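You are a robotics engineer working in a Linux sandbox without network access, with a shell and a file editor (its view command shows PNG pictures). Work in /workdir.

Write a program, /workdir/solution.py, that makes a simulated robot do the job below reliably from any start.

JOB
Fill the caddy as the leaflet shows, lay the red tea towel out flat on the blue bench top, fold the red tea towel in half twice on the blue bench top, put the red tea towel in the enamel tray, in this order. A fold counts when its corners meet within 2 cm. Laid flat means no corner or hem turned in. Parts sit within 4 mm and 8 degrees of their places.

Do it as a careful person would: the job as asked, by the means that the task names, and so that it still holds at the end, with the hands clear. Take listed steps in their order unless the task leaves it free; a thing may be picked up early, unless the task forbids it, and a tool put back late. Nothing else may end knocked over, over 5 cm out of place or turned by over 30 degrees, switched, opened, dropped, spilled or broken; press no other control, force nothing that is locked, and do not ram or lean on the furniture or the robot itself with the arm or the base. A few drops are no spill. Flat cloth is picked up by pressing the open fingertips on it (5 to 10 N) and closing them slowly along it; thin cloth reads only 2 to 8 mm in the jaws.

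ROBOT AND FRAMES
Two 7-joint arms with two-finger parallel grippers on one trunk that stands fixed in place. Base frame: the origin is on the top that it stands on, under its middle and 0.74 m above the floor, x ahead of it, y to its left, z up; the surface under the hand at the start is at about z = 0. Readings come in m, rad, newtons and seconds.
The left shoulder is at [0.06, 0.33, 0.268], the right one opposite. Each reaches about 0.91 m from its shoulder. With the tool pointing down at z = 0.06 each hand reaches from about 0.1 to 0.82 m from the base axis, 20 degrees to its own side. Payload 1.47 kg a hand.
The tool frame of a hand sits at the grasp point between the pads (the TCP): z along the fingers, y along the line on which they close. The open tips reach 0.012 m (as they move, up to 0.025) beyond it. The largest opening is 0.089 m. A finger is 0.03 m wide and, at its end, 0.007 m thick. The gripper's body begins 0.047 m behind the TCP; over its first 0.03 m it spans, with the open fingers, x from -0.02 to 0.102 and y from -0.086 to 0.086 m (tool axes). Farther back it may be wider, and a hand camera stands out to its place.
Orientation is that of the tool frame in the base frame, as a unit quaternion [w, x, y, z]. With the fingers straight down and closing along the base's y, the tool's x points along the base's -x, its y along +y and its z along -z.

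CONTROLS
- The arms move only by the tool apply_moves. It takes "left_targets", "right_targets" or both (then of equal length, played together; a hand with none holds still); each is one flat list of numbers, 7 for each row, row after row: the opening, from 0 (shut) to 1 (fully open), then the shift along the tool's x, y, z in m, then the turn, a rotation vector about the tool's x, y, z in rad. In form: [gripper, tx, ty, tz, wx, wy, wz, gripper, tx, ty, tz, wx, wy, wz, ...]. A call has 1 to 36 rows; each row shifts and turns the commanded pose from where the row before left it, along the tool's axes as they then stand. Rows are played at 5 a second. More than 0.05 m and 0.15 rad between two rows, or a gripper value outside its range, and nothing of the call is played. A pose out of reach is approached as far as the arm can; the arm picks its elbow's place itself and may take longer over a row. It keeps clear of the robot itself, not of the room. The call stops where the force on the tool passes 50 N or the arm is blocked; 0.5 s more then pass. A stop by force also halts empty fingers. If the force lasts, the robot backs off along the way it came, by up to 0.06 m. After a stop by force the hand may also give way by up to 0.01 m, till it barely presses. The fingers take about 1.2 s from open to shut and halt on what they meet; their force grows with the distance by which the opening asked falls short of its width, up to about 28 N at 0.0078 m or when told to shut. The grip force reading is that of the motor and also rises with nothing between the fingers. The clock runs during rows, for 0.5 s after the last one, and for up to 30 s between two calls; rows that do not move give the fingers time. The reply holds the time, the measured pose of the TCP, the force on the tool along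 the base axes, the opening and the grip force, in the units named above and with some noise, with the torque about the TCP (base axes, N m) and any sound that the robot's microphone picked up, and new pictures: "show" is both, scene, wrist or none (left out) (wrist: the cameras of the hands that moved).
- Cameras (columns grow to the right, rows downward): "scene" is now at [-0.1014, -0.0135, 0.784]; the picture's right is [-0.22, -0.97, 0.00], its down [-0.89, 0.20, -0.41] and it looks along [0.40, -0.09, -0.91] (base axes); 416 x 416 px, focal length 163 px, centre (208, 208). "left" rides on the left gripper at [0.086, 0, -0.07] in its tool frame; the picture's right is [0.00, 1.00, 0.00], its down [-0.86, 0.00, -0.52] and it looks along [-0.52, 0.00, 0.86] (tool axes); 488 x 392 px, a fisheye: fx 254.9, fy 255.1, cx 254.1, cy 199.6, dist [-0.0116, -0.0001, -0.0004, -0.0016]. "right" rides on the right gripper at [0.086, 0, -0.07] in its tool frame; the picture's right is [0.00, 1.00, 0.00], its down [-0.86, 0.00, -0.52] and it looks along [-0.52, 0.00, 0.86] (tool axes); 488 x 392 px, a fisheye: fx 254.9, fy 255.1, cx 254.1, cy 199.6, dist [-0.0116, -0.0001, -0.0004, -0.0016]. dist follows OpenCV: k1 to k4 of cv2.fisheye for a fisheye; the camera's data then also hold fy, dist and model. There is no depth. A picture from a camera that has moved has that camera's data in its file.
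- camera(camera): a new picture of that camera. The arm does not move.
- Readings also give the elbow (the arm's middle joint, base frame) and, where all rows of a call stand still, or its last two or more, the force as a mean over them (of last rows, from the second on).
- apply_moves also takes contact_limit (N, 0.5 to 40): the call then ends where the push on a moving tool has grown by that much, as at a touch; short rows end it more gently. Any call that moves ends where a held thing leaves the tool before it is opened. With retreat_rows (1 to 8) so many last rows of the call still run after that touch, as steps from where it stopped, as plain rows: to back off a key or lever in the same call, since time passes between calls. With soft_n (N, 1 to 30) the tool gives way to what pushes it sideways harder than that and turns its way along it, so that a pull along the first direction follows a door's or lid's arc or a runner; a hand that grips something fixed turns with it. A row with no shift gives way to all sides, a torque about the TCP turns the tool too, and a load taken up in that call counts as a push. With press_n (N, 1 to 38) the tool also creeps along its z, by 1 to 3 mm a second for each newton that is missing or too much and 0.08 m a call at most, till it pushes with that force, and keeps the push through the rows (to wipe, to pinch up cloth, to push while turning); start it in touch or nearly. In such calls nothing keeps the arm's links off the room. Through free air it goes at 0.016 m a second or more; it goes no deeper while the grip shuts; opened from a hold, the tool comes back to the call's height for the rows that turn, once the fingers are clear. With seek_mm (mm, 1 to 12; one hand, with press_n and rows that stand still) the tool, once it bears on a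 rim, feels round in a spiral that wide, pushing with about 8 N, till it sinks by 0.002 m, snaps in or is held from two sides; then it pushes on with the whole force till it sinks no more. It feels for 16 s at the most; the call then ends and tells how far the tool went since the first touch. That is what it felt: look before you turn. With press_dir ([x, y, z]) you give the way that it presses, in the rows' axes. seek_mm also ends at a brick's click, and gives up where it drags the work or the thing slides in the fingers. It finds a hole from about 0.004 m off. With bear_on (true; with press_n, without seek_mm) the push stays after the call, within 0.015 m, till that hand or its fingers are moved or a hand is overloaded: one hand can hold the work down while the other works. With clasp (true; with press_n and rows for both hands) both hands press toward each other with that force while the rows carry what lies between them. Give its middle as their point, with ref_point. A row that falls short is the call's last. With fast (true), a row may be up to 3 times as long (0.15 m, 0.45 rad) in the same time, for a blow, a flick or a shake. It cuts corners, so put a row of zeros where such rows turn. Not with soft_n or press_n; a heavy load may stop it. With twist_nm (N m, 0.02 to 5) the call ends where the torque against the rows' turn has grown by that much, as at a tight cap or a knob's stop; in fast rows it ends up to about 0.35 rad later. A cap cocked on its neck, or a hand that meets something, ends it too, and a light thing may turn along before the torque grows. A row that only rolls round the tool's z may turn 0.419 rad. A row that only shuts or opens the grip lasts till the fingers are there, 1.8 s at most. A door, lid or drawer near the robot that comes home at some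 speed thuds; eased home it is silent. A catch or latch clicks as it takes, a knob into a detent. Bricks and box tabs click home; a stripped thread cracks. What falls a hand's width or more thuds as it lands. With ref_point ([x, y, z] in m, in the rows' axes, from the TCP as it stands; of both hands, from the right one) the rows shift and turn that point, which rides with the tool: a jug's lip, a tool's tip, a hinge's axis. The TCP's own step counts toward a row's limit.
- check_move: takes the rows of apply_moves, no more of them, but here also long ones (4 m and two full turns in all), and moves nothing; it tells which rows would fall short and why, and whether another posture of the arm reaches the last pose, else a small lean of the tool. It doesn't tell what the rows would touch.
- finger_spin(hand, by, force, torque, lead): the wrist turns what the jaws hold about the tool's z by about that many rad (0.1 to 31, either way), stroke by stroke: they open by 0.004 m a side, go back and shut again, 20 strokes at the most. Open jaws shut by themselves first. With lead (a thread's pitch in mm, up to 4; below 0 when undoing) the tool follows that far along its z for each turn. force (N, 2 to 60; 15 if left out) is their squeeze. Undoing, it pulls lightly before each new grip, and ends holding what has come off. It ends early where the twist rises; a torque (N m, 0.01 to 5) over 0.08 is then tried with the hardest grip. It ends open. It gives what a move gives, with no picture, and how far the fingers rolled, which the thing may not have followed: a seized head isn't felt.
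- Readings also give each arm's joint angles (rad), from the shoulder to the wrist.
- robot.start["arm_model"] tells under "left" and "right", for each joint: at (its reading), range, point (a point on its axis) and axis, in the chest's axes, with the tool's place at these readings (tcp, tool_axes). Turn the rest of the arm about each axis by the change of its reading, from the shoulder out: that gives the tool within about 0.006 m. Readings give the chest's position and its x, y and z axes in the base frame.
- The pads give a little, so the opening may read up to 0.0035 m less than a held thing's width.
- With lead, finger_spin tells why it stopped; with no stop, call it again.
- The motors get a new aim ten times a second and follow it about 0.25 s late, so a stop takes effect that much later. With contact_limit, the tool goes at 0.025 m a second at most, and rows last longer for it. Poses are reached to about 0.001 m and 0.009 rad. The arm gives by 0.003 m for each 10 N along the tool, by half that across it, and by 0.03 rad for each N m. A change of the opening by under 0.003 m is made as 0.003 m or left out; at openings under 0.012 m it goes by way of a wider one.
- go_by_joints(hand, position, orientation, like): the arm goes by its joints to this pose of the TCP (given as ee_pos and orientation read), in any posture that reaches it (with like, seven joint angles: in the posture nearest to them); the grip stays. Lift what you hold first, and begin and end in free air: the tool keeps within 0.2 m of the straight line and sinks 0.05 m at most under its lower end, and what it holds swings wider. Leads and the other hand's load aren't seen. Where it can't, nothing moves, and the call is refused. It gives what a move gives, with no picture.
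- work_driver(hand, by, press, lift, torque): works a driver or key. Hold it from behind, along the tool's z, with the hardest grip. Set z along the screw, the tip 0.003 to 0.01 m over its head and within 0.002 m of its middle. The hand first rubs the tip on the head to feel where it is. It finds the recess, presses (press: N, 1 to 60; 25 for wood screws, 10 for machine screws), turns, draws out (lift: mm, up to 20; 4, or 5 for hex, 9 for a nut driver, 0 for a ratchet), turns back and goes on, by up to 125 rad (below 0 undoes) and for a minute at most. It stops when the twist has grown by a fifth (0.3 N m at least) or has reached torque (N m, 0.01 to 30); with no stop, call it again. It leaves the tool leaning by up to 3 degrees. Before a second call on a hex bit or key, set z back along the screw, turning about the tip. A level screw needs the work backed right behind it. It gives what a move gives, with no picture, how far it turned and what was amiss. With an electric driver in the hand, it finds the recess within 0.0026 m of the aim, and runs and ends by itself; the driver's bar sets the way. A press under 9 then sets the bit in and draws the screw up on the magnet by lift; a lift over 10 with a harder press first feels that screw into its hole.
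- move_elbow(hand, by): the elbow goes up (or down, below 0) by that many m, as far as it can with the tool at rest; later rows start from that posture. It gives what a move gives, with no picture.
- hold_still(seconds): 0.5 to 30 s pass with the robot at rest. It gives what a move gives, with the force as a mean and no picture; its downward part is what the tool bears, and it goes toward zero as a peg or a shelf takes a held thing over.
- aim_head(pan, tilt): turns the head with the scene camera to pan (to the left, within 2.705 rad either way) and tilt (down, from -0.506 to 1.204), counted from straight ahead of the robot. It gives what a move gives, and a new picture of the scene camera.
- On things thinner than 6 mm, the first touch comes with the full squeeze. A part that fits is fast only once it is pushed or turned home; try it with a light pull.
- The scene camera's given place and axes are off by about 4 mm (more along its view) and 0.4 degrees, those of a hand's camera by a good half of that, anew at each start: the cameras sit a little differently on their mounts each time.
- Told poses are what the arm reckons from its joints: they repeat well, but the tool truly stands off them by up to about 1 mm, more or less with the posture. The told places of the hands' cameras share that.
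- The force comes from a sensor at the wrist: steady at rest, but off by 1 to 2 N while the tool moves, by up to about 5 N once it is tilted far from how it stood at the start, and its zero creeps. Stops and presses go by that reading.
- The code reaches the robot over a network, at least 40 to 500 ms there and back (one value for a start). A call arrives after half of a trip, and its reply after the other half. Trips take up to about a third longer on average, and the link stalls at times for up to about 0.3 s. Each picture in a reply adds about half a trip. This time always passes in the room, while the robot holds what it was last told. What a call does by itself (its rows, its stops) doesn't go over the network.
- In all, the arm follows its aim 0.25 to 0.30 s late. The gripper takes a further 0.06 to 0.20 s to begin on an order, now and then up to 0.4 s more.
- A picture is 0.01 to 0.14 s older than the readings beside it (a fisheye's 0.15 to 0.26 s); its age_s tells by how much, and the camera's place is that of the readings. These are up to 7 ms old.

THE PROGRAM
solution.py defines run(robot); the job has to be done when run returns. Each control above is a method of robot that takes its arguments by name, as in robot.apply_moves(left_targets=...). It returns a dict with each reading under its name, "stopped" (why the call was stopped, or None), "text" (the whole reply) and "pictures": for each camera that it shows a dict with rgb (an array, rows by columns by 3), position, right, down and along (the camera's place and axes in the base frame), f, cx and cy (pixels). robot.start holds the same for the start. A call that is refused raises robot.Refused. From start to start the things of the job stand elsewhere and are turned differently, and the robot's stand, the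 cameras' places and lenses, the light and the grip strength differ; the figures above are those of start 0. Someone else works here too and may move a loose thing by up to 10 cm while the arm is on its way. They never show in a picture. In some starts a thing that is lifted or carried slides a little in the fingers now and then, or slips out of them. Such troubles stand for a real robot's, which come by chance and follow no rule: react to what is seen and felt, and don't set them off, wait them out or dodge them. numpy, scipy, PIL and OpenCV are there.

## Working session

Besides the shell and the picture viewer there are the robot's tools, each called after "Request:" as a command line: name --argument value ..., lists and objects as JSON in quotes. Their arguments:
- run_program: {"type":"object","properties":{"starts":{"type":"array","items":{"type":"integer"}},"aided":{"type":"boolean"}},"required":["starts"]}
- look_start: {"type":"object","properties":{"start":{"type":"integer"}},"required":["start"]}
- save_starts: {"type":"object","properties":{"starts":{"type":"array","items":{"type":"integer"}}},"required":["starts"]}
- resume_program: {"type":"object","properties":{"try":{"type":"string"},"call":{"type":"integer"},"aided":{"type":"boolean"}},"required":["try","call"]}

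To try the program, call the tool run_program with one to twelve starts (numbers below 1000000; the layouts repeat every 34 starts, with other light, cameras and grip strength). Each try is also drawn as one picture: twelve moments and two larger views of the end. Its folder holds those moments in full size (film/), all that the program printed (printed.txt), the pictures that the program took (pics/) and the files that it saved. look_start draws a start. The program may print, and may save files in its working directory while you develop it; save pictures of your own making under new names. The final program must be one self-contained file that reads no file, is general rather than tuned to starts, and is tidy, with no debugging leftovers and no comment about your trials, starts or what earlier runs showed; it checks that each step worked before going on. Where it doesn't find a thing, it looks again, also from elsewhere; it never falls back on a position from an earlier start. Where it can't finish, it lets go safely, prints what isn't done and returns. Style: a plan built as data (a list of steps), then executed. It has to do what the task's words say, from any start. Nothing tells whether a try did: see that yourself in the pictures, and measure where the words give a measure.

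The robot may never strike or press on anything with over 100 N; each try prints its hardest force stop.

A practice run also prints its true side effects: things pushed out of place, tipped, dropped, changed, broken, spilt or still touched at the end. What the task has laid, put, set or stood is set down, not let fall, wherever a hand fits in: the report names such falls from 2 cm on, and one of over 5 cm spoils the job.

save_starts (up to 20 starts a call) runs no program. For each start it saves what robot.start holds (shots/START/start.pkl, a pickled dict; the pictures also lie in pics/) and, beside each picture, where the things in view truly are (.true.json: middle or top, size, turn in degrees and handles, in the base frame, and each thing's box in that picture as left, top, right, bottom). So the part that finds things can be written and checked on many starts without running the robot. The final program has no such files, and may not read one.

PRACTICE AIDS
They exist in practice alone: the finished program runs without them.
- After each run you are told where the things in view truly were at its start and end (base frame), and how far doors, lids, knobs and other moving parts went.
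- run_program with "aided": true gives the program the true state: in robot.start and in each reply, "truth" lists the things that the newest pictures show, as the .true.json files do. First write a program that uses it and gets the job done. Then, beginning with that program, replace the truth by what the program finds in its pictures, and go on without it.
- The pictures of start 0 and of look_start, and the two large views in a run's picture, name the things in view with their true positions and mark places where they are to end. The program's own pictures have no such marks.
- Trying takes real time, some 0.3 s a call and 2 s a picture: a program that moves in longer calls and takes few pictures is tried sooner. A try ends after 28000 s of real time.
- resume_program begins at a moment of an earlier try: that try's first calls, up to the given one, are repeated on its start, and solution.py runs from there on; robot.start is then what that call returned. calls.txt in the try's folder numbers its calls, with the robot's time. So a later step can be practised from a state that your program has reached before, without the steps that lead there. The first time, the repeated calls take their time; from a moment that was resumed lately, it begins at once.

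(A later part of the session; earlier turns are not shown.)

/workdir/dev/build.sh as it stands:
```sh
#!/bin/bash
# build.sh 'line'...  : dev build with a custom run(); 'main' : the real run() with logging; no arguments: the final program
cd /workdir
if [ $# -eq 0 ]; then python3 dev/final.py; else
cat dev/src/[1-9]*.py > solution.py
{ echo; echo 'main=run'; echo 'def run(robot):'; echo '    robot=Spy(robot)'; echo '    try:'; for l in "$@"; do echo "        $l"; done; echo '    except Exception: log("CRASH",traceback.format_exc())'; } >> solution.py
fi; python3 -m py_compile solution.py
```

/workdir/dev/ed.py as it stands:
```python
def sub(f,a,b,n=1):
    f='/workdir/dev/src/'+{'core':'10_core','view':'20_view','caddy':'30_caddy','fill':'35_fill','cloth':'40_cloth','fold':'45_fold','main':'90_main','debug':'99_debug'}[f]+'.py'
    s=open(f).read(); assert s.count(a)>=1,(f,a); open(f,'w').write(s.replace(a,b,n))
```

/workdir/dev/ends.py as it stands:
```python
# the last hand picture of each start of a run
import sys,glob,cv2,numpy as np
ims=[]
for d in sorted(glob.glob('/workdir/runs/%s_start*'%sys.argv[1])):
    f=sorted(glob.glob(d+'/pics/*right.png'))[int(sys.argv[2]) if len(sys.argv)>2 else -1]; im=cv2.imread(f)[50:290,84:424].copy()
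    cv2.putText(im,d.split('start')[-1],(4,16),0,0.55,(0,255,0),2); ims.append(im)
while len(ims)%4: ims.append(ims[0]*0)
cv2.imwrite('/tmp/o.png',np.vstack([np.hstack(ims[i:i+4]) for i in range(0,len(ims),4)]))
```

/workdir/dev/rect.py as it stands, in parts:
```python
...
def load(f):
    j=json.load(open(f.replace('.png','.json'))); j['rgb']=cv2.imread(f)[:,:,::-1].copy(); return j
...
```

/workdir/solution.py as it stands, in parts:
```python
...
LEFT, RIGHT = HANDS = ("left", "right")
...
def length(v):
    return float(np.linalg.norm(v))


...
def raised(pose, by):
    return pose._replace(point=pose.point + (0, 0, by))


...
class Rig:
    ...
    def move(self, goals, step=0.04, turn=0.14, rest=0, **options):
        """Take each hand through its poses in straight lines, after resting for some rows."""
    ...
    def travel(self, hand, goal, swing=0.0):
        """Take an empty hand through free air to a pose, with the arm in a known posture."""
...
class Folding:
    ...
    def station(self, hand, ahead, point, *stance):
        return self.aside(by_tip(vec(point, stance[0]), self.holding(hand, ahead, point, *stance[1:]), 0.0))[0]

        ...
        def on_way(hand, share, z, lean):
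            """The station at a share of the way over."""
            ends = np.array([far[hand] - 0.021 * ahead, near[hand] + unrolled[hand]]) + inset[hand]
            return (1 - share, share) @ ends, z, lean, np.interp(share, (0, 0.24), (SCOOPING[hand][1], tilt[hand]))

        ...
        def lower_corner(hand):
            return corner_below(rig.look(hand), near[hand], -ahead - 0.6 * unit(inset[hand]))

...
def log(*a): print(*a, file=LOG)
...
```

View /tmp/o.png

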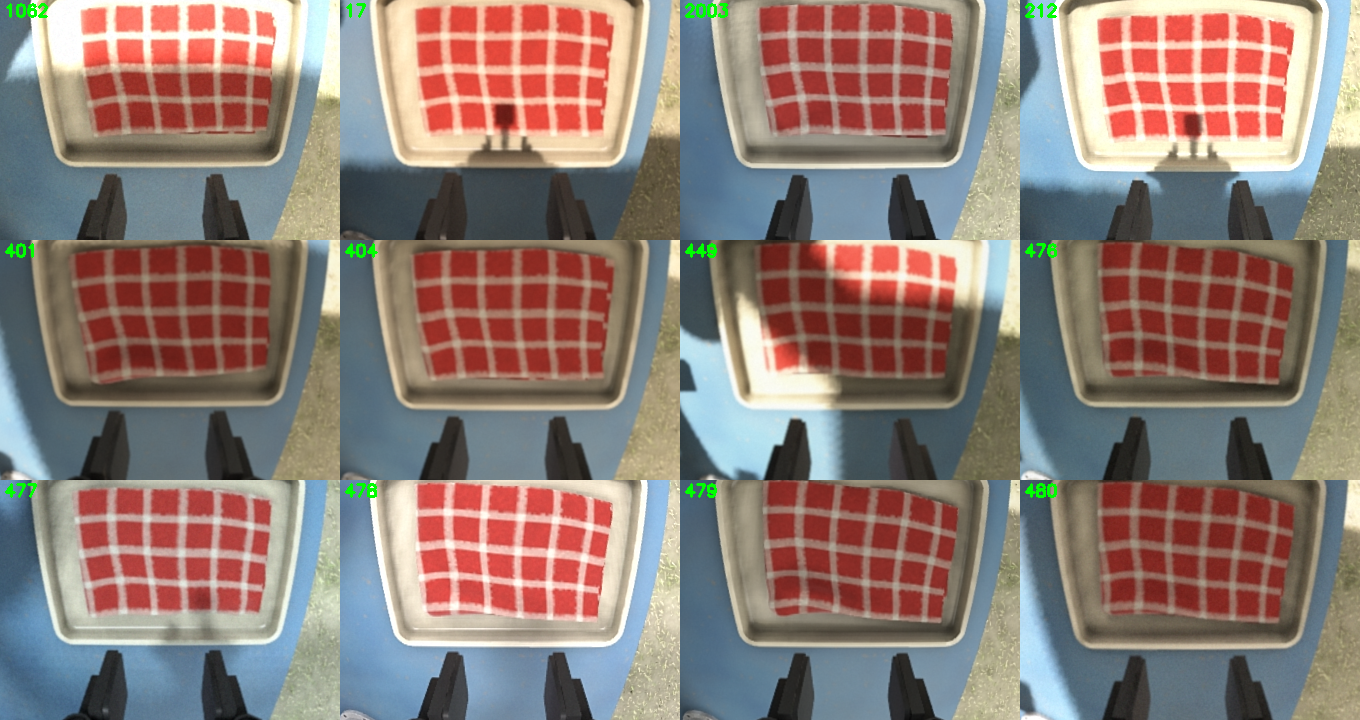

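```bash
cd /workdir/dev; python3 - <<'E'
from ed import sub
sub('fold','tilt, lookout, before = {LEFT: 22, RIGHT: 18}, (0.77, 0.093, -3), {}','tilt, lookout = {LEFT: 22, RIGHT: 18}, (0.77, 0.093, -3)')
sub('fold','''        for hand in HANDS:
            pose = self.station(hand, ahead, *on_way(hand, *lookout))
            rig.travel(hand, raised(pose, 0.04))
            rig.move({hand: [pose]})
            before[hand] = lower_corner(hand)
''','''        pose = self.station(LEFT, ahead, *on_way(LEFT, *lookout))
        rig.travel(LEFT, raised(pose, 0.04))
        rig.move({LEFT: [pose]})
        before = lower_corner(LEFT)
''')
sub('fold','''        for hand in HANDS:      # jaws that have dragged the lower corner along hold that much more cloth, too
            dragged = lower_corner(hand) - before[hand]
            log("DRAG", hand, 1000 * dragged)
            dragged *= np.clip((length(dragged) - 0.006) / 0.004, 0, 1)
            near[hand] = near[hand] + dragged + np.clip(dragged @ ahead, 0, 0.012) * ahead
''','''        seen = {hand: lower_corner(hand) for hand in HANDS}
        near.update({hand: seen[hand] for hand in HANDS if length(seen[hand] - near[hand]) > 0.015})
        dragged = (seen[LEFT] - before) @ (ahead + 0.7 * left)      # tells how much more cloth the tilted jaws drew in
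        log("DRAG", 1000 * (seen[LEFT] - before))
        near[LEFT] = near[LEFT] + np.interp(dragged, (0.0025, 0.0085), (0, 0.018)) * (ahead + 0.3 * left)
''')
E
cd ..; dev/build.sh; wc -l solution.py; awk 'length>120' solution.py; grep -n "log(\|note(\|peek(\|TAG\|RIG\b" solution.py; sed -n '/def fold_lengthwise/,/def draw_along/p' solution.py; cat dev/final.py
```

```text
unused run
1629 lines; longest 120 ; over 120: 0
1628 solution.py
393:        red, green, blue = np.log(cv2.GaussianBlur(self.rgb, (0, 0), 0.7) + 12).transpose(2, 0, 1)
394:        self.tone = np.dstack([red - green, blue - green, (red + green + blue) / 3 - np.log(BENCH_COLOUR + 12).mean()])
    def fold_lengthwise(self):
        """Scoop up the two far corners and carry them over to the near ones, with the hem taut between the hands."""
        self.bring_hem_to_edge()
        rig, box, far = self.rig, self.cloth.box, self.far_corners()
        near = {LEFT: self.cloth.corner(NEAR_LEFT), RIGHT: self.cloth.corner(NEAR_RIGHT)}
        ahead, left = ray(box.angle), across(ray(box.angle))
        inset = {LEFT: -0.033 * left, RIGHT: 0.024 * left}
        unrolled = {LEFT: 0.033 * ahead + 0.005 * left, RIGHT: 0.033 * ahead - 0.003 * left}    # from the opening jaws
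        tilt, lookout = {LEFT: 22, RIGHT: 18}, (0.77, 0.093, -3)

        def on_way(hand, share, z, lean):
            """The station at a share of the way over."""
            ends = np.array([far[hand] - 0.021 * ahead, near[hand] + unrolled[hand]]) + inset[hand]
            return (1 - share, share) @ ends, z, lean, np.interp(share, (0, 0.24), (SCOOPING[hand][1], tilt[hand]))

        def arc(hands, *stages):
            self.carry(ahead, {hand: [on_way(hand, *stage) for stage in stages] for hand in hands})

        def lower_corner(hand):
            return corner_below(rig.look(hand), near[hand], -ahead - 0.6 * unit(inset[hand]))

        pose = self.station(LEFT, ahead, *on_way(LEFT, *lookout))
        rig.travel(LEFT, raised(pose, 0.04))
        rig.move({LEFT: [pose]})
        before = lower_corner(LEFT)
        self.scoop({hand: far[hand] + inset[hand] for hand in HANDS}, ahead, 0.021)
        try:
            arc(HANDS, (0.01, 0.022, 20), (0.07, 0.044, 15), (0.24, 0.08, 8),
                (0.47, 0.118, 0), (0.58, 0.122, 0), lookout)
        except Failed:
            if any(map(rig.holds, HANDS)):
                arc(list(filter(rig.holds, HANDS)), (0.45, 0.09, 0), (0.2, 0.06, 0), (0.08, 0.025, 0))
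            raise
        seen = {hand: lower_corner(hand) for hand in HANDS}
        near.update({hand: seen[hand] for hand in HANDS if length(seen[hand] - near[hand]) > 0.015})
        dragged = (seen[LEFT] - before) @ (ahead + 0.7 * left)      # tells how much more cloth the tilted jaws drew in
        near[LEFT] = near[LEFT] + np.interp(dragged, (0.0025, 0.0085), (0, 0.018)) * (ahead + 0.3 * left)
        arc(HANDS, (0.9, 0.056, -8), (0.975, 0.03, -12), (1, 0.016, -12))
        self.unhand(HANDS, -ahead, 0.05)
        self.see(box.centre - 0.03 * ahead)
        self.check_size(FOLDED_ONCE, "the towel is not folded in half")

    def draw_along(self, box, by):
# builds the final program: the sources without the statements that serve development only
import glob,re,ast
files=sorted(glob.glob('/workdir/dev/src/[1-8]*.py'))+['/workdir/dev/src/90_main.py']
text=''.join(open(f).read() for f in files)
DEV=re.compile(r'^\s*(log\(|note\(|peek\(|TAG\[0\] =|RIG\[0\] =|(if|for) [^#]*: log\()')
out=[l for l in text.split('\n') if not DEV.match(l)]
text='\n'.join(out)
tree=ast.parse(text)
names={n.id for n in ast.walk(tree) if isinstance(n,ast.Name)}
assert not names&{'log','note','peek','TAG','RIG','TRUTH','error_tray','traceback'},names&{'log','note','peek','TAG','RIG','TRUTH','error_tray','traceback'}
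assert 'truth' not in text and 'open(' not in text.replace('opened(','').replace('_open(','')
open('/workdir/solution.py','w').write(text)
# unused names
defs=[n.name for n in ast.walk(tree) if isinstance(n,(ast.FunctionDef,ast.ClassDef))]
defs+=[t.id for n in tree.body if isinstance(n,ast.Assign) for x in n.targets for t in ast.walk(x) if isinstance(t,ast.Name)]
defs+=[a.asname or a.name for n in tree.body if isinstance(n,(ast.Import,ast.ImportFrom)) for a in n.names]
for d in sorted(set(defs)):
    if not d.startswith('__') and len(re.findall(r'\b%s\b'%re.escape(d),text))<2: print('unused',d)
print(len(out),'lines; longest',max(map(len,out)),'; over 120:',sum(len(l)>120 for l in out))
```

```bash
cd /workdir; cp solution.py dev/solution_126.py; cp -r dev/src dev/src_126
```

```text
(no output)
```

Request:
run_program --starts '[1066,1067,1068,1069,1070,1071,1072,1073,1074,1075,1076,1077]'

```text
start 1066: the program ran to its end; ended at 543 s after 260 calls; force stops 0; side effects: none; picture: runs/126_start1066/film.png
truly, at the start (base frame, m): sauce caddy middle [0.518, -0.647, 0.017], turned 87.0 degrees; tomato sauce bottle middle [0.222, -0.618, 0.065], turned 99.0 degrees; mustard bottle middle [0.367, -0.752, 0.065], turned 22.0 degrees; relish bottle middle [0.258, -0.791, 0.065], turned 118.0 degrees; salt pot middle [0.331, -0.544, 0.035], turned 139.0 degrees; pepper pot middle [0.412, -0.554, 0.035], turned 8.0 degrees; herb pot middle [0.295, -0.723, 0.035], turned -114.0 degrees; red tea towel middle [0.403, -0.297, 0.003], its own corners [[0.478, -0.261, 0.002], [0.232, -0.082, 0.004], [0.39, -0.321, 0.002], [0.569, -0.512, 0.004]], 72% lying open; blue bench top top [0.24, -0.3, 0.0], turned 90.0 degrees; towel tray top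 [0.395, 0.045, 0.004], turned 90.0 degrees; enamel tray middle [0.395, 0.045, 0.015], turned 90.0 degrees; leaflet middle [0.066, -0.662, 0.133], turned 94.0 degrees
truly, at the end (base frame, m): sauce caddy middle [0.518, -0.647, 0.017], turned 87.0 degrees; relish bottle middle [0.492, -0.583, 0.073], turned 115.0 degrees; herb pot middle [0.552, -0.587, 0.043], turned -117.0 degrees; red tea towel middle [0.407, 0.049, 0.009], its own corners [[0.52, 0.114, 0.007], [0.519, 0.119, 0.005], [0.517, 0.118, 0.009], [0.518, 0.116, 0.008]], 26% lying open; blue bench top top [0.24, -0.3, 0.0], turned 90.0 degrees; towel tray top [0.395, 0.045, 0.004], turned 90.0 degrees; enamel tray middle [0.395, 0.045, 0.015], turned 90.0 degrees
The caddy is filled, and the towel lies folded in the tray.

start 1067: the program ran to its end; ended at 517 s after 285 calls; force stops 0; side effects: none; picture: runs/126_start1067/film.png
truly, at the start (base frame, m): sauce caddy middle [0.472, -0.648, 0.017], turned 73.0 degrees; tomato sauce bottle middle [0.31, -0.563, 0.065], turned 94.0 degrees; mustard bottle middle [0.152, -0.676, 0.065], turned 65.0 degrees; relish bottle middle [0.23, -0.688, 0.065], turned 122.0 degrees; salt pot middle [0.314, -0.471, 0.035], turned -11.0 degrees; pepper pot middle [0.327, -0.788, 0.035], turned 63.0 degrees; herb pot middle [0.228, -0.553, 0.035], turned 58.0 degrees; red tea towel middle [0.344, -0.295, 0.003], its own corners [[0.417, -0.255, 0.002], [0.162, -0.089, 0.004], [0.332, -0.32, 0.002], [0.521, -0.501, 0.004]], 72% lying open; blue bench top top [0.24, -0.3, 0.0], turned 90.0 degrees; towel tray top [0.395, 0.045, 0.004], turned 90.0 degrees; leaflet middle [-0.001, -0.63, 0.133], turned 88.0 degrees; enamel tray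 middle [0.395, 0.045, 0.015], turned 90.0 degrees
truly, at the end (base frame, m): sauce caddy middle [0.474, -0.648, 0.017], turned 72.0 degrees; mustard bottle middle [0.447, -0.639, 0.073], turned 62.0 degrees; relish bottle middle [0.464, -0.58, 0.073], turned 149.0 degrees; herb pot middle [0.523, -0.599, 0.043], turned 59.0 degrees; red tea towel middle [0.396, 0.054, 0.01], its own corners [[0.513, 0.102, 0.006], [0.507, 0.11, 0.005], [0.511, 0.115, 0.009], [0.512, 0.117, 0.007]], 26% lying open; blue bench top top [0.24, -0.3, 0.0], turned 90.0 degrees; towel tray top [0.395, 0.045, 0.004], turned 90.0 degrees; enamel tray middle [0.395, 0.045, 0.015], turned 90.0 degrees
The caddy is filled, and the towel lies folded in the tray.

start 1068: the program ran to its end; ended at 524 s after 269 calls; force stops 0; side effects: none; picture: runs/126_start1068/film.png
truly, at the start (base frame, m): sauce caddy middle [0.488, -0.777, 0.017], turned 93.0 degrees; tomato sauce bottle middle [0.28, -0.578, 0.065], turned -60.0 degrees; mustard bottle middle [0.377, -0.597, 0.065], turned -60.0 degrees; relish bottle middle [0.531, -0.561, 0.065], turned 30.0 degrees; salt pot middle [0.316, -0.742, 0.035], turned 73.0 degrees; pepper pot middle [0.486, -0.629, 0.035], turned 134.0 degrees; herb pot middle [0.235, -0.682, 0.035], turned -152.0 degrees; red tea towel middle [0.371, -0.292, 0.003], its own corners [[0.444, -0.251, 0.002], [0.187, -0.088, 0.005], [0.358, -0.317, 0.002], [0.55, -0.496, 0.004]], 72% lying open; blue bench top top [0.24, -0.3, 0.0], turned 90.0 degrees; towel tray top [0.395, 0.045, 0.004], turned 90.0 degrees; leaflet middle [0.058, -0.686, 0.133], turned 83.0 degrees; enamel tray middle [0.395, 0.045, 0.015], turned 90.0 degrees
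truly, at the end (base frame, m): sauce caddy middle [0.491, -0.776, 0.017], turned 92.0 degrees; red tea towel middle [0.405, 0.049, 0.008], its own corners [[0.522, 0.111, 0.007], [0.518, 0.118, 0.005], [0.514, 0.117, 0.01], [0.521, 0.116, 0.008]], 27% lying open; blue bench top top [0.24, -0.3, 0.0], turned 90.0 degrees; towel tray top [0.395, 0.045, 0.004], turned 90.0 degrees; enamel tray middle [0.395, 0.045, 0.015], turned 90.0 degrees
The caddy is filled, and the towel lies folded in the tray.

start 1069: the program ran to its end; ended at 640 s after 294 calls; force stops 0; side effects: none; picture: runs/126_start1069/film.png
truly, at the start (base frame, m): sauce caddy middle [0.5, -0.667, 0.017], turned 92.0 degrees; tomato sauce bottle middle [0.204, -0.533, 0.065], turned 179.0 degrees; mustard bottle middle [0.347, -0.828, 0.065], turned 150.0 degrees; relish bottle middle [0.296, -0.674, 0.065], turned -2.0 degrees; salt pot middle [0.245, -0.852, 0.035], turned 86.0 degrees; pepper pot middle [0.311, -0.761, 0.035], turned 142.0 degrees; herb pot middle [0.368, -0.598, 0.035], turned -159.0 degrees; red tea towel middle [0.396, -0.306, 0.003], its own corners [[0.471, -0.271, 0.002], [0.228, -0.089, 0.004], [0.383, -0.329, 0.002], [0.559, -0.523, 0.004]], 72% lying open; blue bench top top [0.24, -0.3, 0.0], turned 90.0 degrees; towel tray top [0.395, 0.045, 0.004], turned 90.0 degrees; leaflet middle [0.049, -0.62, 0.133], turned 91.0 degrees; enamel tray middle [0.395, 0.045, 0.015], turned 90.0 degrees
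truly, at the end (base frame, m): sauce caddy middle [0.501, -0.667, 0.017], turned 92.0 degrees; relish bottle middle [0.469, -0.606, 0.073], turned -1.0 degrees; herb pot middle [0.532, -0.604, 0.043], turned 155.0 degrees; red tea towel middle [0.407, 0.049, 0.009], its own corners [[0.522, 0.111, 0.006], [0.52, 0.118, 0.005], [0.514, 0.126, 0.009], [0.516, 0.122, 0.007]], 27% lying open; blue bench top top [0.24, -0.3, 0.0], turned 90.0 degrees; towel tray top [0.395, 0.045, 0.004], turned 90.0 degrees; enamel tray middle [0.395, 0.045, 0.015], turned 90.0 degrees
The caddy is filled, and the towel lies folded in the tray.

start 1070: the program ran to its end; ended at 498 s after 258 calls; force stops 0; side effects: none; picture: runs/126_start1070/film.png
truly, at the start (base frame, m): sauce caddy middle [0.514, -0.582, 0.017], turned 88.0 degrees; tomato sauce bottle middle [0.371, -0.592, 0.065], turned -136.0 degrees; mustard bottle middle [0.226, -0.561, 0.065], turned 146.0 degrees; relish bottle middle [0.236, -0.711, 0.065], turned -11.0 degrees; salt pot middle [0.29, -0.388, 0.035], turned -108.0 degrees; pepper pot middle [0.366, -0.426, 0.035], turned 4.0 degrees; herb pot middle [0.31, -0.456, 0.035], turned -61.0 degrees; red tea towel middle [0.394, -0.225, 0.003], its own corners [[0.463, -0.18, 0.002], [0.196, -0.036, 0.004], [0.383, -0.251, 0.002], [0.587, -0.416, 0.004]], 72% lying open; blue bench top top [0.24, -0.2, 0.0], turned 90.0 degrees; towel tray top [0.395, 0.145, 0.004], turned 90.0 degrees; leaflet middle [0.066, -0.636, 0.133], turned 93.0 degrees; enamel tray middle [0.395, 0.145, 0.015], turned 90.0 degrees
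truly, at the end (base frame, m): sauce caddy middle [0.514, -0.582, 0.017], turned 87.0 degrees; red tea towel middle [0.413, 0.145, 0.008], its own corners [[0.53, 0.209, 0.006], [0.527, 0.212, 0.005], [0.525, 0.208, 0.01], [0.53, 0.208, 0.008]], 27% lying open; blue bench top top [0.24, -0.2, 0.0], turned 90.0 degrees; towel tray top [0.395, 0.145, 0.004], turned 90.0 degrees; enamel tray middle [0.395, 0.145, 0.015], turned 90.0 degrees
The caddy is filled, and the towel lies folded in the tray.

start 1071: the program ran to its end; ended at 554 s after 281 calls; force stops 0; side effects: none; picture: runs/126_start1071/film.png
truly, at the start (base frame, m): sauce caddy middle [0.491, -0.7, 0.017], turned 91.0 degrees; tomato sauce bottle middle [0.237, -0.474, 0.065], turned 1.0 degrees; mustard bottle middle [0.316, -0.602, 0.065], turned -119.0 degrees; relish bottle middle [0.221, -0.671, 0.065], turned 163.0 degrees; salt pot middle [0.287, -0.844, 0.035], turned 158.0 degrees; pepper pot middle [0.347, -0.791, 0.035], turned -107.0 degrees; herb pot middle [0.311, -0.69, 0.035], turned 20.0 degrees; red tea towel middle [0.389, -0.313, 0.003], its own corners [[0.463, -0.278, 0.002], [0.221, -0.096, 0.004], [0.375, -0.337, 0.002], [0.552, -0.53, 0.004]], 72% lying open; blue bench top top [0.24, -0.3, 0.0], turned 90.0 degrees; towel tray top [0.395, 0.045, 0.004], turned 90.0 degrees; leaflet middle [0.033, -0.635, 0.133], turned 82.0 degrees; enamel tray middle [0.395, 0.045, 0.015], turned 90.0 degrees
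truly, at the end (base frame, m): sauce caddy middle [0.491, -0.7, 0.017], turned 91.0 degrees; relish bottle middle [0.461, -0.639, 0.073], turned 164.0 degrees; herb pot middle [0.522, -0.636, 0.043], turned 21.0 degrees; red tea towel middle [0.403, 0.048, 0.008], its own corners [[0.513, 0.114, 0.006], [0.511, 0.118, 0.005], [0.513, 0.121, 0.009], [0.517, 0.122, 0.007]], 27% lying open; blue bench top top [0.24, -0.3, 0.0], turned 90.0 degrees; towel tray top [0.395, 0.045, 0.004], turned 90.0 degrees; enamel tray middle [0.395, 0.045, 0.015], turned 90.0 degrees
The caddy is filled, and the towel lies folded in the tray.

start 1072: the program ran to its end; ended at 547 s after 261 calls; force stops 0; side effects: none; picture: runs/126_start1072/film.png
truly, at the start (base frame, m): sauce caddy middle [0.491, -0.749, 0.017], turned -89.0 degrees; tomato sauce bottle middle [0.41, -0.609, 0.065], turned -77.0 degrees; mustard bottle middle [0.309, -0.595, 0.065], turned 45.0 degrees; relish bottle middle [0.108, -0.453, 0.065], turned -69.0 degrees; salt pot middle [0.538, -0.544, 0.035], turned 103.0 degrees; pepper pot middle [0.309, -0.837, 0.035], turned -179.0 degrees; herb pot middle [0.38, -0.762, 0.035], turned 118.0 degrees; red tea towel middle [0.398, -0.296, 0.003], its own corners [[0.47, -0.258, 0.002], [0.222, -0.085, 0.004], [0.384, -0.321, 0.002], [0.569, -0.506, 0.004]], 72% lying open; blue bench top top [0.24, -0.3, 0.0], turned 90.0 degrees; towel tray top [0.395, 0.045, 0.004], turned 90.0 degrees; leaflet middle [0.05, -0.735, 0.133], turned 102.0 degrees; enamel tray middle [0.395, 0.045, 0.015], turned 90.0 degrees
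truly, at the end (base frame, m): sauce caddy middle [0.491, -0.748, 0.017], turned -89.0 degrees; red tea towel middle [0.403, 0.05, 0.008], its own corners [[0.517, 0.118, 0.006], [0.517, 0.109, 0.005], [0.509, 0.127, 0.01], [0.519, 0.122, 0.008]], 27% lying open; blue bench top top [0.24, -0.3, 0.0], turned 90.0 degrees; towel tray top [0.395, 0.045, 0.004], turned 90.0 degrees; enamel tray middle [0.395, 0.045, 0.015], turned 90.0 degrees
The caddy is filled, and the towel lies folded in the tray.

start 1073: the program ran to its end; ended at 581 s after 281 calls; force stops 0; side effects: none; picture: runs/126_start1073/film.png
truly, at the start (base frame, m): sauce caddy middle [0.495, -0.703, 0.017], turned -94.0 degrees; tomato sauce bottle middle [0.136, -0.453, 0.065], turned 166.0 degrees; mustard bottle middle [0.255, -0.672, 0.065], turned 27.0 degrees; relish bottle middle [0.213, -0.467, 0.065], turned -10.0 degrees; salt pot middle [0.258, -0.746, 0.035], turned -152.0 degrees; pepper pot middle [0.363, -0.583, 0.035], turned -119.0 degrees; herb pot middle [0.291, -0.809, 0.035], turned -113.0 degrees; red tea towel middle [0.397, -0.291, 0.003], its own corners [[0.467, -0.248, 0.002], [0.205, -0.096, 0.004], [0.386, -0.317, 0.002], [0.584, -0.488, 0.003]], 73% lying open; blue bench top top [0.24, -0.3, 0.0], turned 90.0 degrees; towel tray top [0.395, 0.045, 0.004], turned 90.0 degrees; leaflet middle [0.08, -0.741, 0.133], turned 84.0 degrees; enamel tray middle [0.395, 0.045, 0.015], turned 90.0 degrees
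truly, at the end (base frame, m): sauce caddy middle [0.497, -0.703, 0.017], turned -94.0 degrees; tomato sauce bottle middle [0.53, -0.64, 0.073], turned -108.0 degrees; red tea towel middle [0.404, 0.045, 0.008], its own corners [[0.52, 0.115, 0.006], [0.518, 0.116, 0.005], [0.509, 0.118, 0.009], [0.516, 0.114, 0.008]], 27% lying open; blue bench top top [0.24, -0.3, 0.0], turned 90.0 degrees; towel tray top [0.395, 0.045, 0.004], turned 90.0 degrees; enamel tray middle [0.395, 0.045, 0.015], turned 90.0 degrees
The caddy is filled, and the towel lies folded in the tray.

start 1074: the program ran to its end; ended at 726 s after 355 calls; force stops 0; side effects: none; picture: runs/126_start1074/film.png
truly, at the start (base frame, m): sauce caddy middle [0.511, -0.697, 0.017], turned 85.0 degrees; tomato sauce bottle middle [0.308, -0.579, 0.065], turned 18.0 degrees; mustard bottle middle [0.347, -0.801, 0.065], turned 18.0 degrees; relish bottle middle [0.31, -0.718, 0.065], turned -4.0 degrees; salt pot middle [0.386, -0.68, 0.035], turned -44.0 degrees; pepper pot middle [0.303, -0.489, 0.035], turned 77.0 degrees; herb pot middle [0.213, -0.644, 0.035], turned 69.0 degrees; red tea towel middle [0.415, -0.304, 0.003], its own corners [[0.486, -0.263, 0.002], [0.228, -0.104, 0.005], [0.404, -0.329, 0.002], [0.597, -0.506, 0.004]], 72% lying open; blue bench top top [0.24, -0.3, 0.0], turned 90.0 degrees; towel tray top [0.395, 0.045, 0.004], turned 90.0 degrees; leaflet middle [0.044, -0.647, 0.133], turned 85.0 degrees; enamel tray middle [0.395, 0.045, 0.015], turned 90.0 degrees
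truly, at the end (base frame, m): sauce caddy middle [0.511, -0.697, 0.017], turned 85.0 degrees; relish bottle middle [0.486, -0.633, 0.073], turned 5.0 degrees; herb pot middle [0.548, -0.637, 0.043], turned 64.0 degrees; red tea towel middle [0.402, 0.049, 0.008], its own corners [[0.516, 0.117, 0.007], [0.511, 0.124, 0.005], [0.513, 0.115, 0.01], [0.52, 0.115, 0.008]], 27% lying open; blue bench top top [0.24, -0.3, 0.0], turned 90.0 degrees; towel tray top [0.395, 0.045, 0.004], turned 90.0 degrees; enamel tray middle [0.395, 0.045, 0.015], turned 90.0 degrees
The caddy is filled, and the towel lies folded in the tray.

start 1075: the program ran to its end; ended at 526 s after 270 calls; force stops 0; side effects: none; picture: runs/126_start1075/film.png
truly, at the start (base frame, m): sauce caddy middle [0.466, -0.78, 0.017], turned -93.0 degrees; tomato sauce bottle middle [0.505, -0.594, 0.065], turned -110.0 degrees; mustard bottle middle [0.344, -0.734, 0.065], turned 107.0 degrees; relish bottle middle [0.265, -0.634, 0.065], turned 17.0 degrees; salt pot middle [0.159, -0.756, 0.035], turned 46.0 degrees; pepper pot middle [0.375, -0.51, 0.035], turned -128.0 degrees; herb pot middle [0.276, -0.779, 0.035], turned 43.0 degrees; red tea towel middle [0.356, -0.284, 0.003], its own corners [[0.428, -0.244, 0.002], [0.171, -0.082, 0.004], [0.344, -0.31, 0.002], [0.536, -0.488, 0.004]], 72% lying open; blue bench top top [0.24, -0.3, 0.0], turned 90.0 degrees; towel tray top [0.395, 0.045, 0.004], turned 90.0 degrees; leaflet middle [0.007, -0.717, 0.133], turned 91.0 degrees; enamel tray middle [0.395, 0.045, 0.015], turned 90.0 degrees
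truly, at the end (base frame, m): red tea towel middle [0.401, 0.047, 0.009], its own corners [[0.509, 0.118, 0.006], [0.504, 0.12, 0.005], [0.512, 0.127, 0.008], [0.513, 0.124, 0.007]], 27% lying open; blue bench top top [0.24, -0.3, 0.0], turned 90.0 degrees; towel tray top [0.395, 0.045, 0.004], turned 90.0 degrees; enamel tray middle [0.395, 0.045, 0.015], turned 90.0 degrees
The caddy is filled, and the towel lies folded in the tray.

start 1076: the program ran to its end; ended at 581 s after 291 calls; force stops 0; side effects: none; picture: runs/126_start1076/film.png
truly, at the start (base frame, m): sauce caddy middle [0.486, -0.68, 0.017], turned 96.0 degrees; tomato sauce bottle middle [0.325, -0.511, 0.065], turned 99.0 degrees; mustard bottle middle [0.198, -0.696, 0.065], turned -95.0 degrees; relish bottle middle [0.299, -0.854, 0.065], turned -66.0 degrees; salt pot middle [0.273, -0.634, 0.035], turned 9.0 degrees; pepper pot middle [0.188, -0.564, 0.035], turned 50.0 degrees; herb pot middle [0.372, -0.714, 0.035], turned -103.0 degrees; red tea towel middle [0.353, -0.287, 0.003], its own corners [[0.426, -0.247, 0.002], [0.172, -0.081, 0.004], [0.342, -0.312, 0.002], [0.529, -0.493, 0.003]], 72% lying open; blue bench top top [0.24, -0.3, 0.0], turned 90.0 degrees; towel tray top [0.395, 0.045, 0.004], turned 90.0 degrees; leaflet middle [0.017, -0.692, 0.133], turned 94.0 degrees; enamel tray middle [0.395, 0.045, 0.015], turned 90.0 degrees
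truly, at the end (base frame, m): sauce caddy middle [0.486, -0.68, 0.017], turned 96.0 degrees; relish bottle middle [0.45, -0.62, 0.073], turned -58.0 degrees; herb pot middle [0.513, -0.615, 0.043], turned 52.0 degrees; red tea towel middle [0.409, 0.047, 0.009], its own corners [[0.522, 0.117, 0.006], [0.519, 0.121, 0.005], [0.516, 0.123, 0.01], [0.519, 0.12, 0.008]], 26% lying open; blue bench top top [0.24, -0.3, 0.0], turned 90.0 degrees; towel tray top [0.395, 0.045, 0.004], turned 90.0 degrees; enamel tray middle [0.395, 0.045, 0.015], turned 90.0 degrees
The caddy is filled, and the towel lies folded in the tray.

start 1077: the program ran to its end; ended at 562 s after 262 calls; force stops 0; side effects: none; picture: runs/126_start1077/film.png
truly, at the start (base frame, m): sauce caddy middle [0.453, -0.595, 0.017], turned 93.0 degrees; tomato sauce bottle middle [0.202, -0.586, 0.065], turned -147.0 degrees; mustard bottle middle [0.161, -0.73, 0.065], turned 142.0 degrees; relish bottle middle [0.291, -0.811, 0.065], turned -20.0 degrees; salt pot middle [0.171, -0.481, 0.035], turned -77.0 degrees; pepper pot middle [0.322, -0.703, 0.035], turned -148.0 degrees; herb pot middle [0.313, -0.601, 0.035], turned 117.0 degrees; red tea towel middle [0.367, -0.245, 0.003], its own corners [[0.44, -0.205, 0.002], [0.185, -0.039, 0.004], [0.356, -0.27, 0.002], [0.544, -0.451, 0.003]], 72% lying open; blue bench top top [0.19, -0.25, 0.0], turned 90.0 degrees; towel tray top [0.345, 0.095, 0.004], turned 90.0 degrees; leaflet middle [0.009, -0.67, 0.133], turned 93.0 degrees; enamel tray middle [0.345, 0.095, 0.015], turned 90.0 degrees
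truly, at the end (base frame, m): sauce caddy middle [0.453, -0.593, 0.017], turned 93.0 degrees; mustard bottle middle [0.422, -0.596, 0.073], turned 142.0 degrees; relish bottle middle [0.419, -0.533, 0.073], turned -17.0 degrees; herb pot middle [0.483, -0.529, 0.043], turned 178.0 degrees; red tea towel middle [0.358, 0.098, 0.008], its own corners [[0.473, 0.166, 0.006], [0.47, 0.17, 0.005], [0.47, 0.164, 0.01], [0.472, 0.165, 0.008]], 26% lying open; blue bench top top [0.19, -0.25, 0.0], turned 90.0 degrees; towel tray top [0.345, 0.095, 0.004], turned 90.0 degrees; enamel tray middle [0.345, 0.095, 0.015], turned 90.0 degrees
The caddy is filled, and the towel lies folded in the tray.
```

```bash
cd /workdir; python3 - <<'E'
import numpy as np
C={1066:[[0.52, 0.114, 0.007], [0.519, 0.119, 0.005], [0.517, 0.118, 0.009], [0.518, 0.116, 0.008]],
1067:[[0.513, 0.102, 0.006], [0.507, 0.11, 0.005], [0.511, 0.115, 0.009], [0.512, 0.117, 0.007]],
1068:[[0.522, 0.111, 0.007], [0.518, 0.118, 0.005], [0.514, 0.117, 0.01], [0.521, 0.116, 0.008]],
1069:[[0.522, 0.111, 0.006], [0.52, 0.118, 0.005], [0.514, 0.126, 0.009], [0.516, 0.122, 0.007]],
1070:[[0.53, 0.209, 0.006], [0.527, 0.212, 0.005], [0.525, 0.208, 0.01], [0.53, 0.208, 0.008]],
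1071:[[0.513, 0.114, 0.006], [0.511, 0.118, 0.005], [0.513, 0.121, 0.009], [0.517, 0.122, 0.007]],
1072:[[0.517, 0.118, 0.006], [0.517, 0.109, 0.005], [0.509, 0.127, 0.01], [0.519, 0.122, 0.008]],
1073:[[0.52, 0.115, 0.006], [0.518, 0.116, 0.005], [0.509, 0.118, 0.009], [0.516, 0.114, 0.008]],
1074:[[0.516, 0.117, 0.007], [0.511, 0.124, 0.005], [0.513, 0.115, 0.01], [0.52, 0.115, 0.008]],
1075:[[0.509, 0.118, 0.006], [0.504, 0.12, 0.005], [0.512, 0.127, 0.008], [0.513, 0.124, 0.007]],
1076:[[0.522, 0.117, 0.006], [0.519, 0.121, 0.005], [0.516, 0.123, 0.01], [0.519, 0.12, 0.008]],
1077:[[0.473, 0.166, 0.006], [0.47, 0.17, 0.005], [0.47, 0.164, 0.01], [0.472, 0.165, 0.008]]}
for k,c in C.items():
    c=np.array(c)*1000; d=np.linalg.norm(c[:,None]-c,axis=2); print(k,k%34,d.max().round(1),np.unravel_index(d.argmax(),d.shape))
E
cat runs/126_start*/printed.txt | sort | uniq -c; ls runs/126_start1074 runs/126_start1074/film; python3 dev/ends.py 126
```

```text
1066 12 5.5 (np.int64(0), np.int64(1))
1067 13 15.1 (np.int64(0), np.int64(3))
1068 14 10.4 (np.int64(0), np.int64(2))
1069 15 17.3 (np.int64(0), np.int64(2))
1070 16 6.7 (np.int64(1), np.int64(2))
1071 17 9.0 (np.int64(0), np.int64(3))
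1072 18 20.3 (np.int64(1), np.int64(2))
1073 19 11.8 (np.int64(0), np.int64(2))
1074 20 13.1 (np.int64(1), np.int64(3))
1075 21 11.0 (np.int64(1), np.int64(2))
1076 22 9.4 (np.int64(0), np.int64(2))
1077 23 7.8 (np.int64(1), np.int64(2))
     12 The caddy is filled, and the towel lies folded in the tray.
runs/126_start1074:
calls.txt
film
film.png
pics
printed.txt
solution.py

runs/126_start1074/film:
00_0s.png
01_27s.png
02_65s.png
03_88s.png
04_133s.png
05_173s.png
06_243s.png
07_304s.png
08_419s.png
09_522s.png
10_679s.png
11_726s.png
```

View /tmp/o.png

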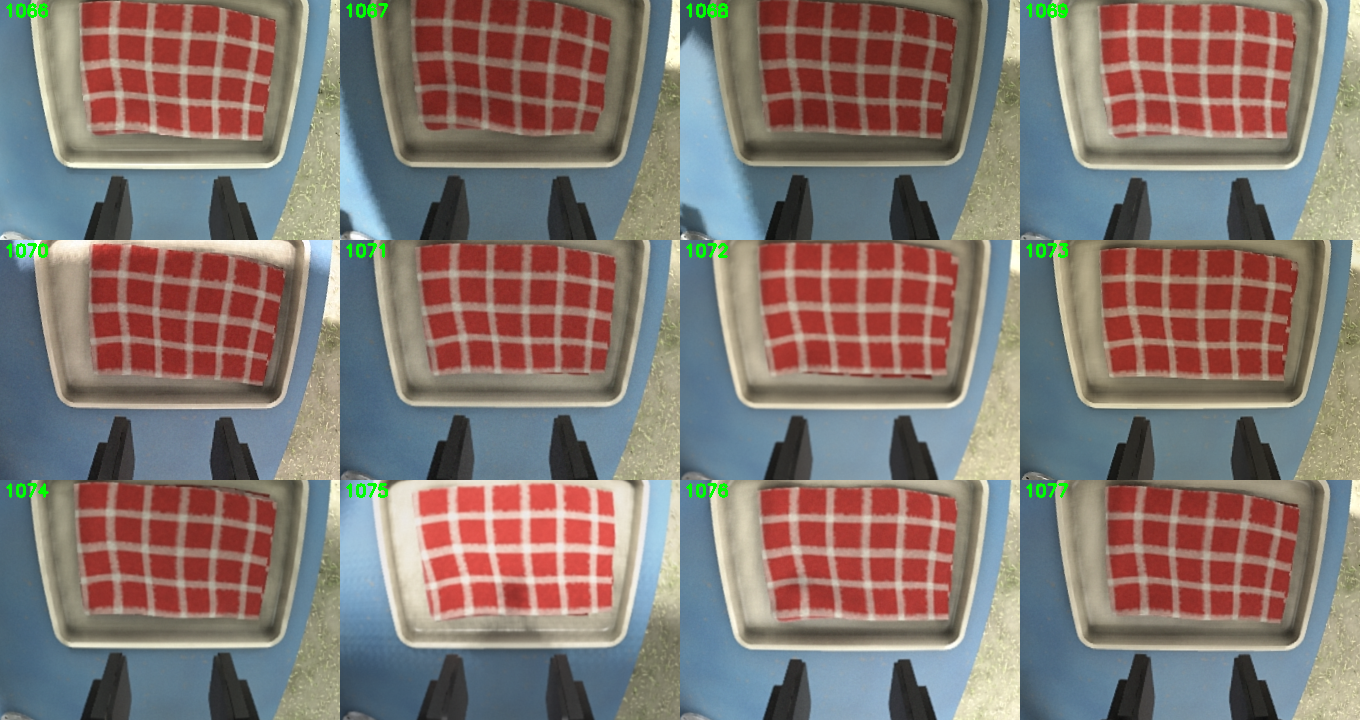

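```bash
cd /workdir; python3 -c "
from PIL import Image
print(Image.open('runs/126_start1074/film.png').size, Image.open('runs/126_start1074/film/11_726s.png').size)"; ls runs/126_start1074/pics | wc -l
```

```text
(1280, 1000) (640, 400)
150
```

View /workdir/runs/126_start1074/film.png

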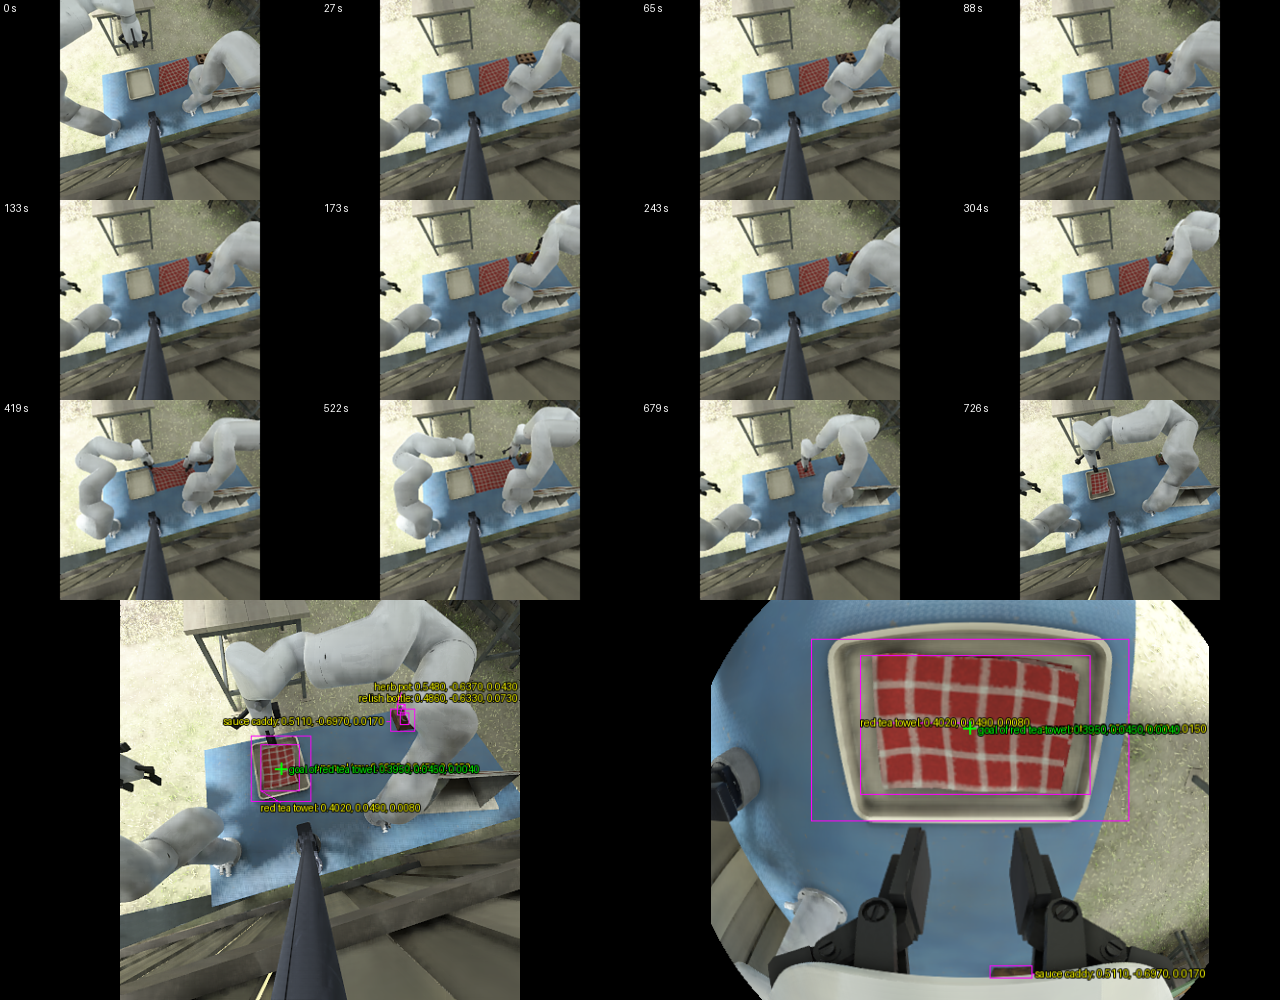

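```bash
cd /workdir; cat dev/ends.py; cat > dev/cads.py <<'E'
# the picture taken after the last part has gone in, and the last later picture that has the caddy in view
import sys,glob,json,cv2,numpy as np
ims=[]
for d in sorted(glob.glob('/workdir/runs/%s_start*'%sys.argv[1])):
    F=[f for f in sorted(glob.glob(d+'/pics/*_right.png'))][1:]
    P=[json.load(open(f.replace('.png','.json')))['position'] for f in F]
    k=next((i for i,p in enumerate(P) if p[1]>-0.1),len(P))-1
    im=cv2.imread(F[k])[20:330,70:440].copy(); cv2.putText(im,d.split('start')[1],(3,18),0,0.6,(0,255,0),2); ims.append(im)
while len(ims)%4: ims.append(ims[0]*0)
cv2.imwrite('/tmp/o.png',np.vstack([np.hstack(ims[i:i+4]) for i in range(0,len(ims),4)]))
E
python3 dev/cads.py 126
```

```text
# the last hand picture of each start of a run
import sys,glob,cv2,numpy as np
ims=[]
for d in sorted(glob.glob('/workdir/runs/%s_start*'%sys.argv[1])):
    f=sorted(glob.glob(d+'/pics/*right.png'))[int(sys.argv[2]) if len(sys.argv)>2 else -1]; im=cv2.imread(f)[50:290,84:424].copy()
    cv2.putText(im,d.split('start')[-1],(4,16),0,0.55,(0,255,0),2); ims.append(im)
while len(ims)%4: ims.append(ims[0]*0)
cv2.imwrite('/tmp/o.png',np.vstack([np.hstack(ims[i:i+4]) for i in range(0,len(ims),4)]))
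```

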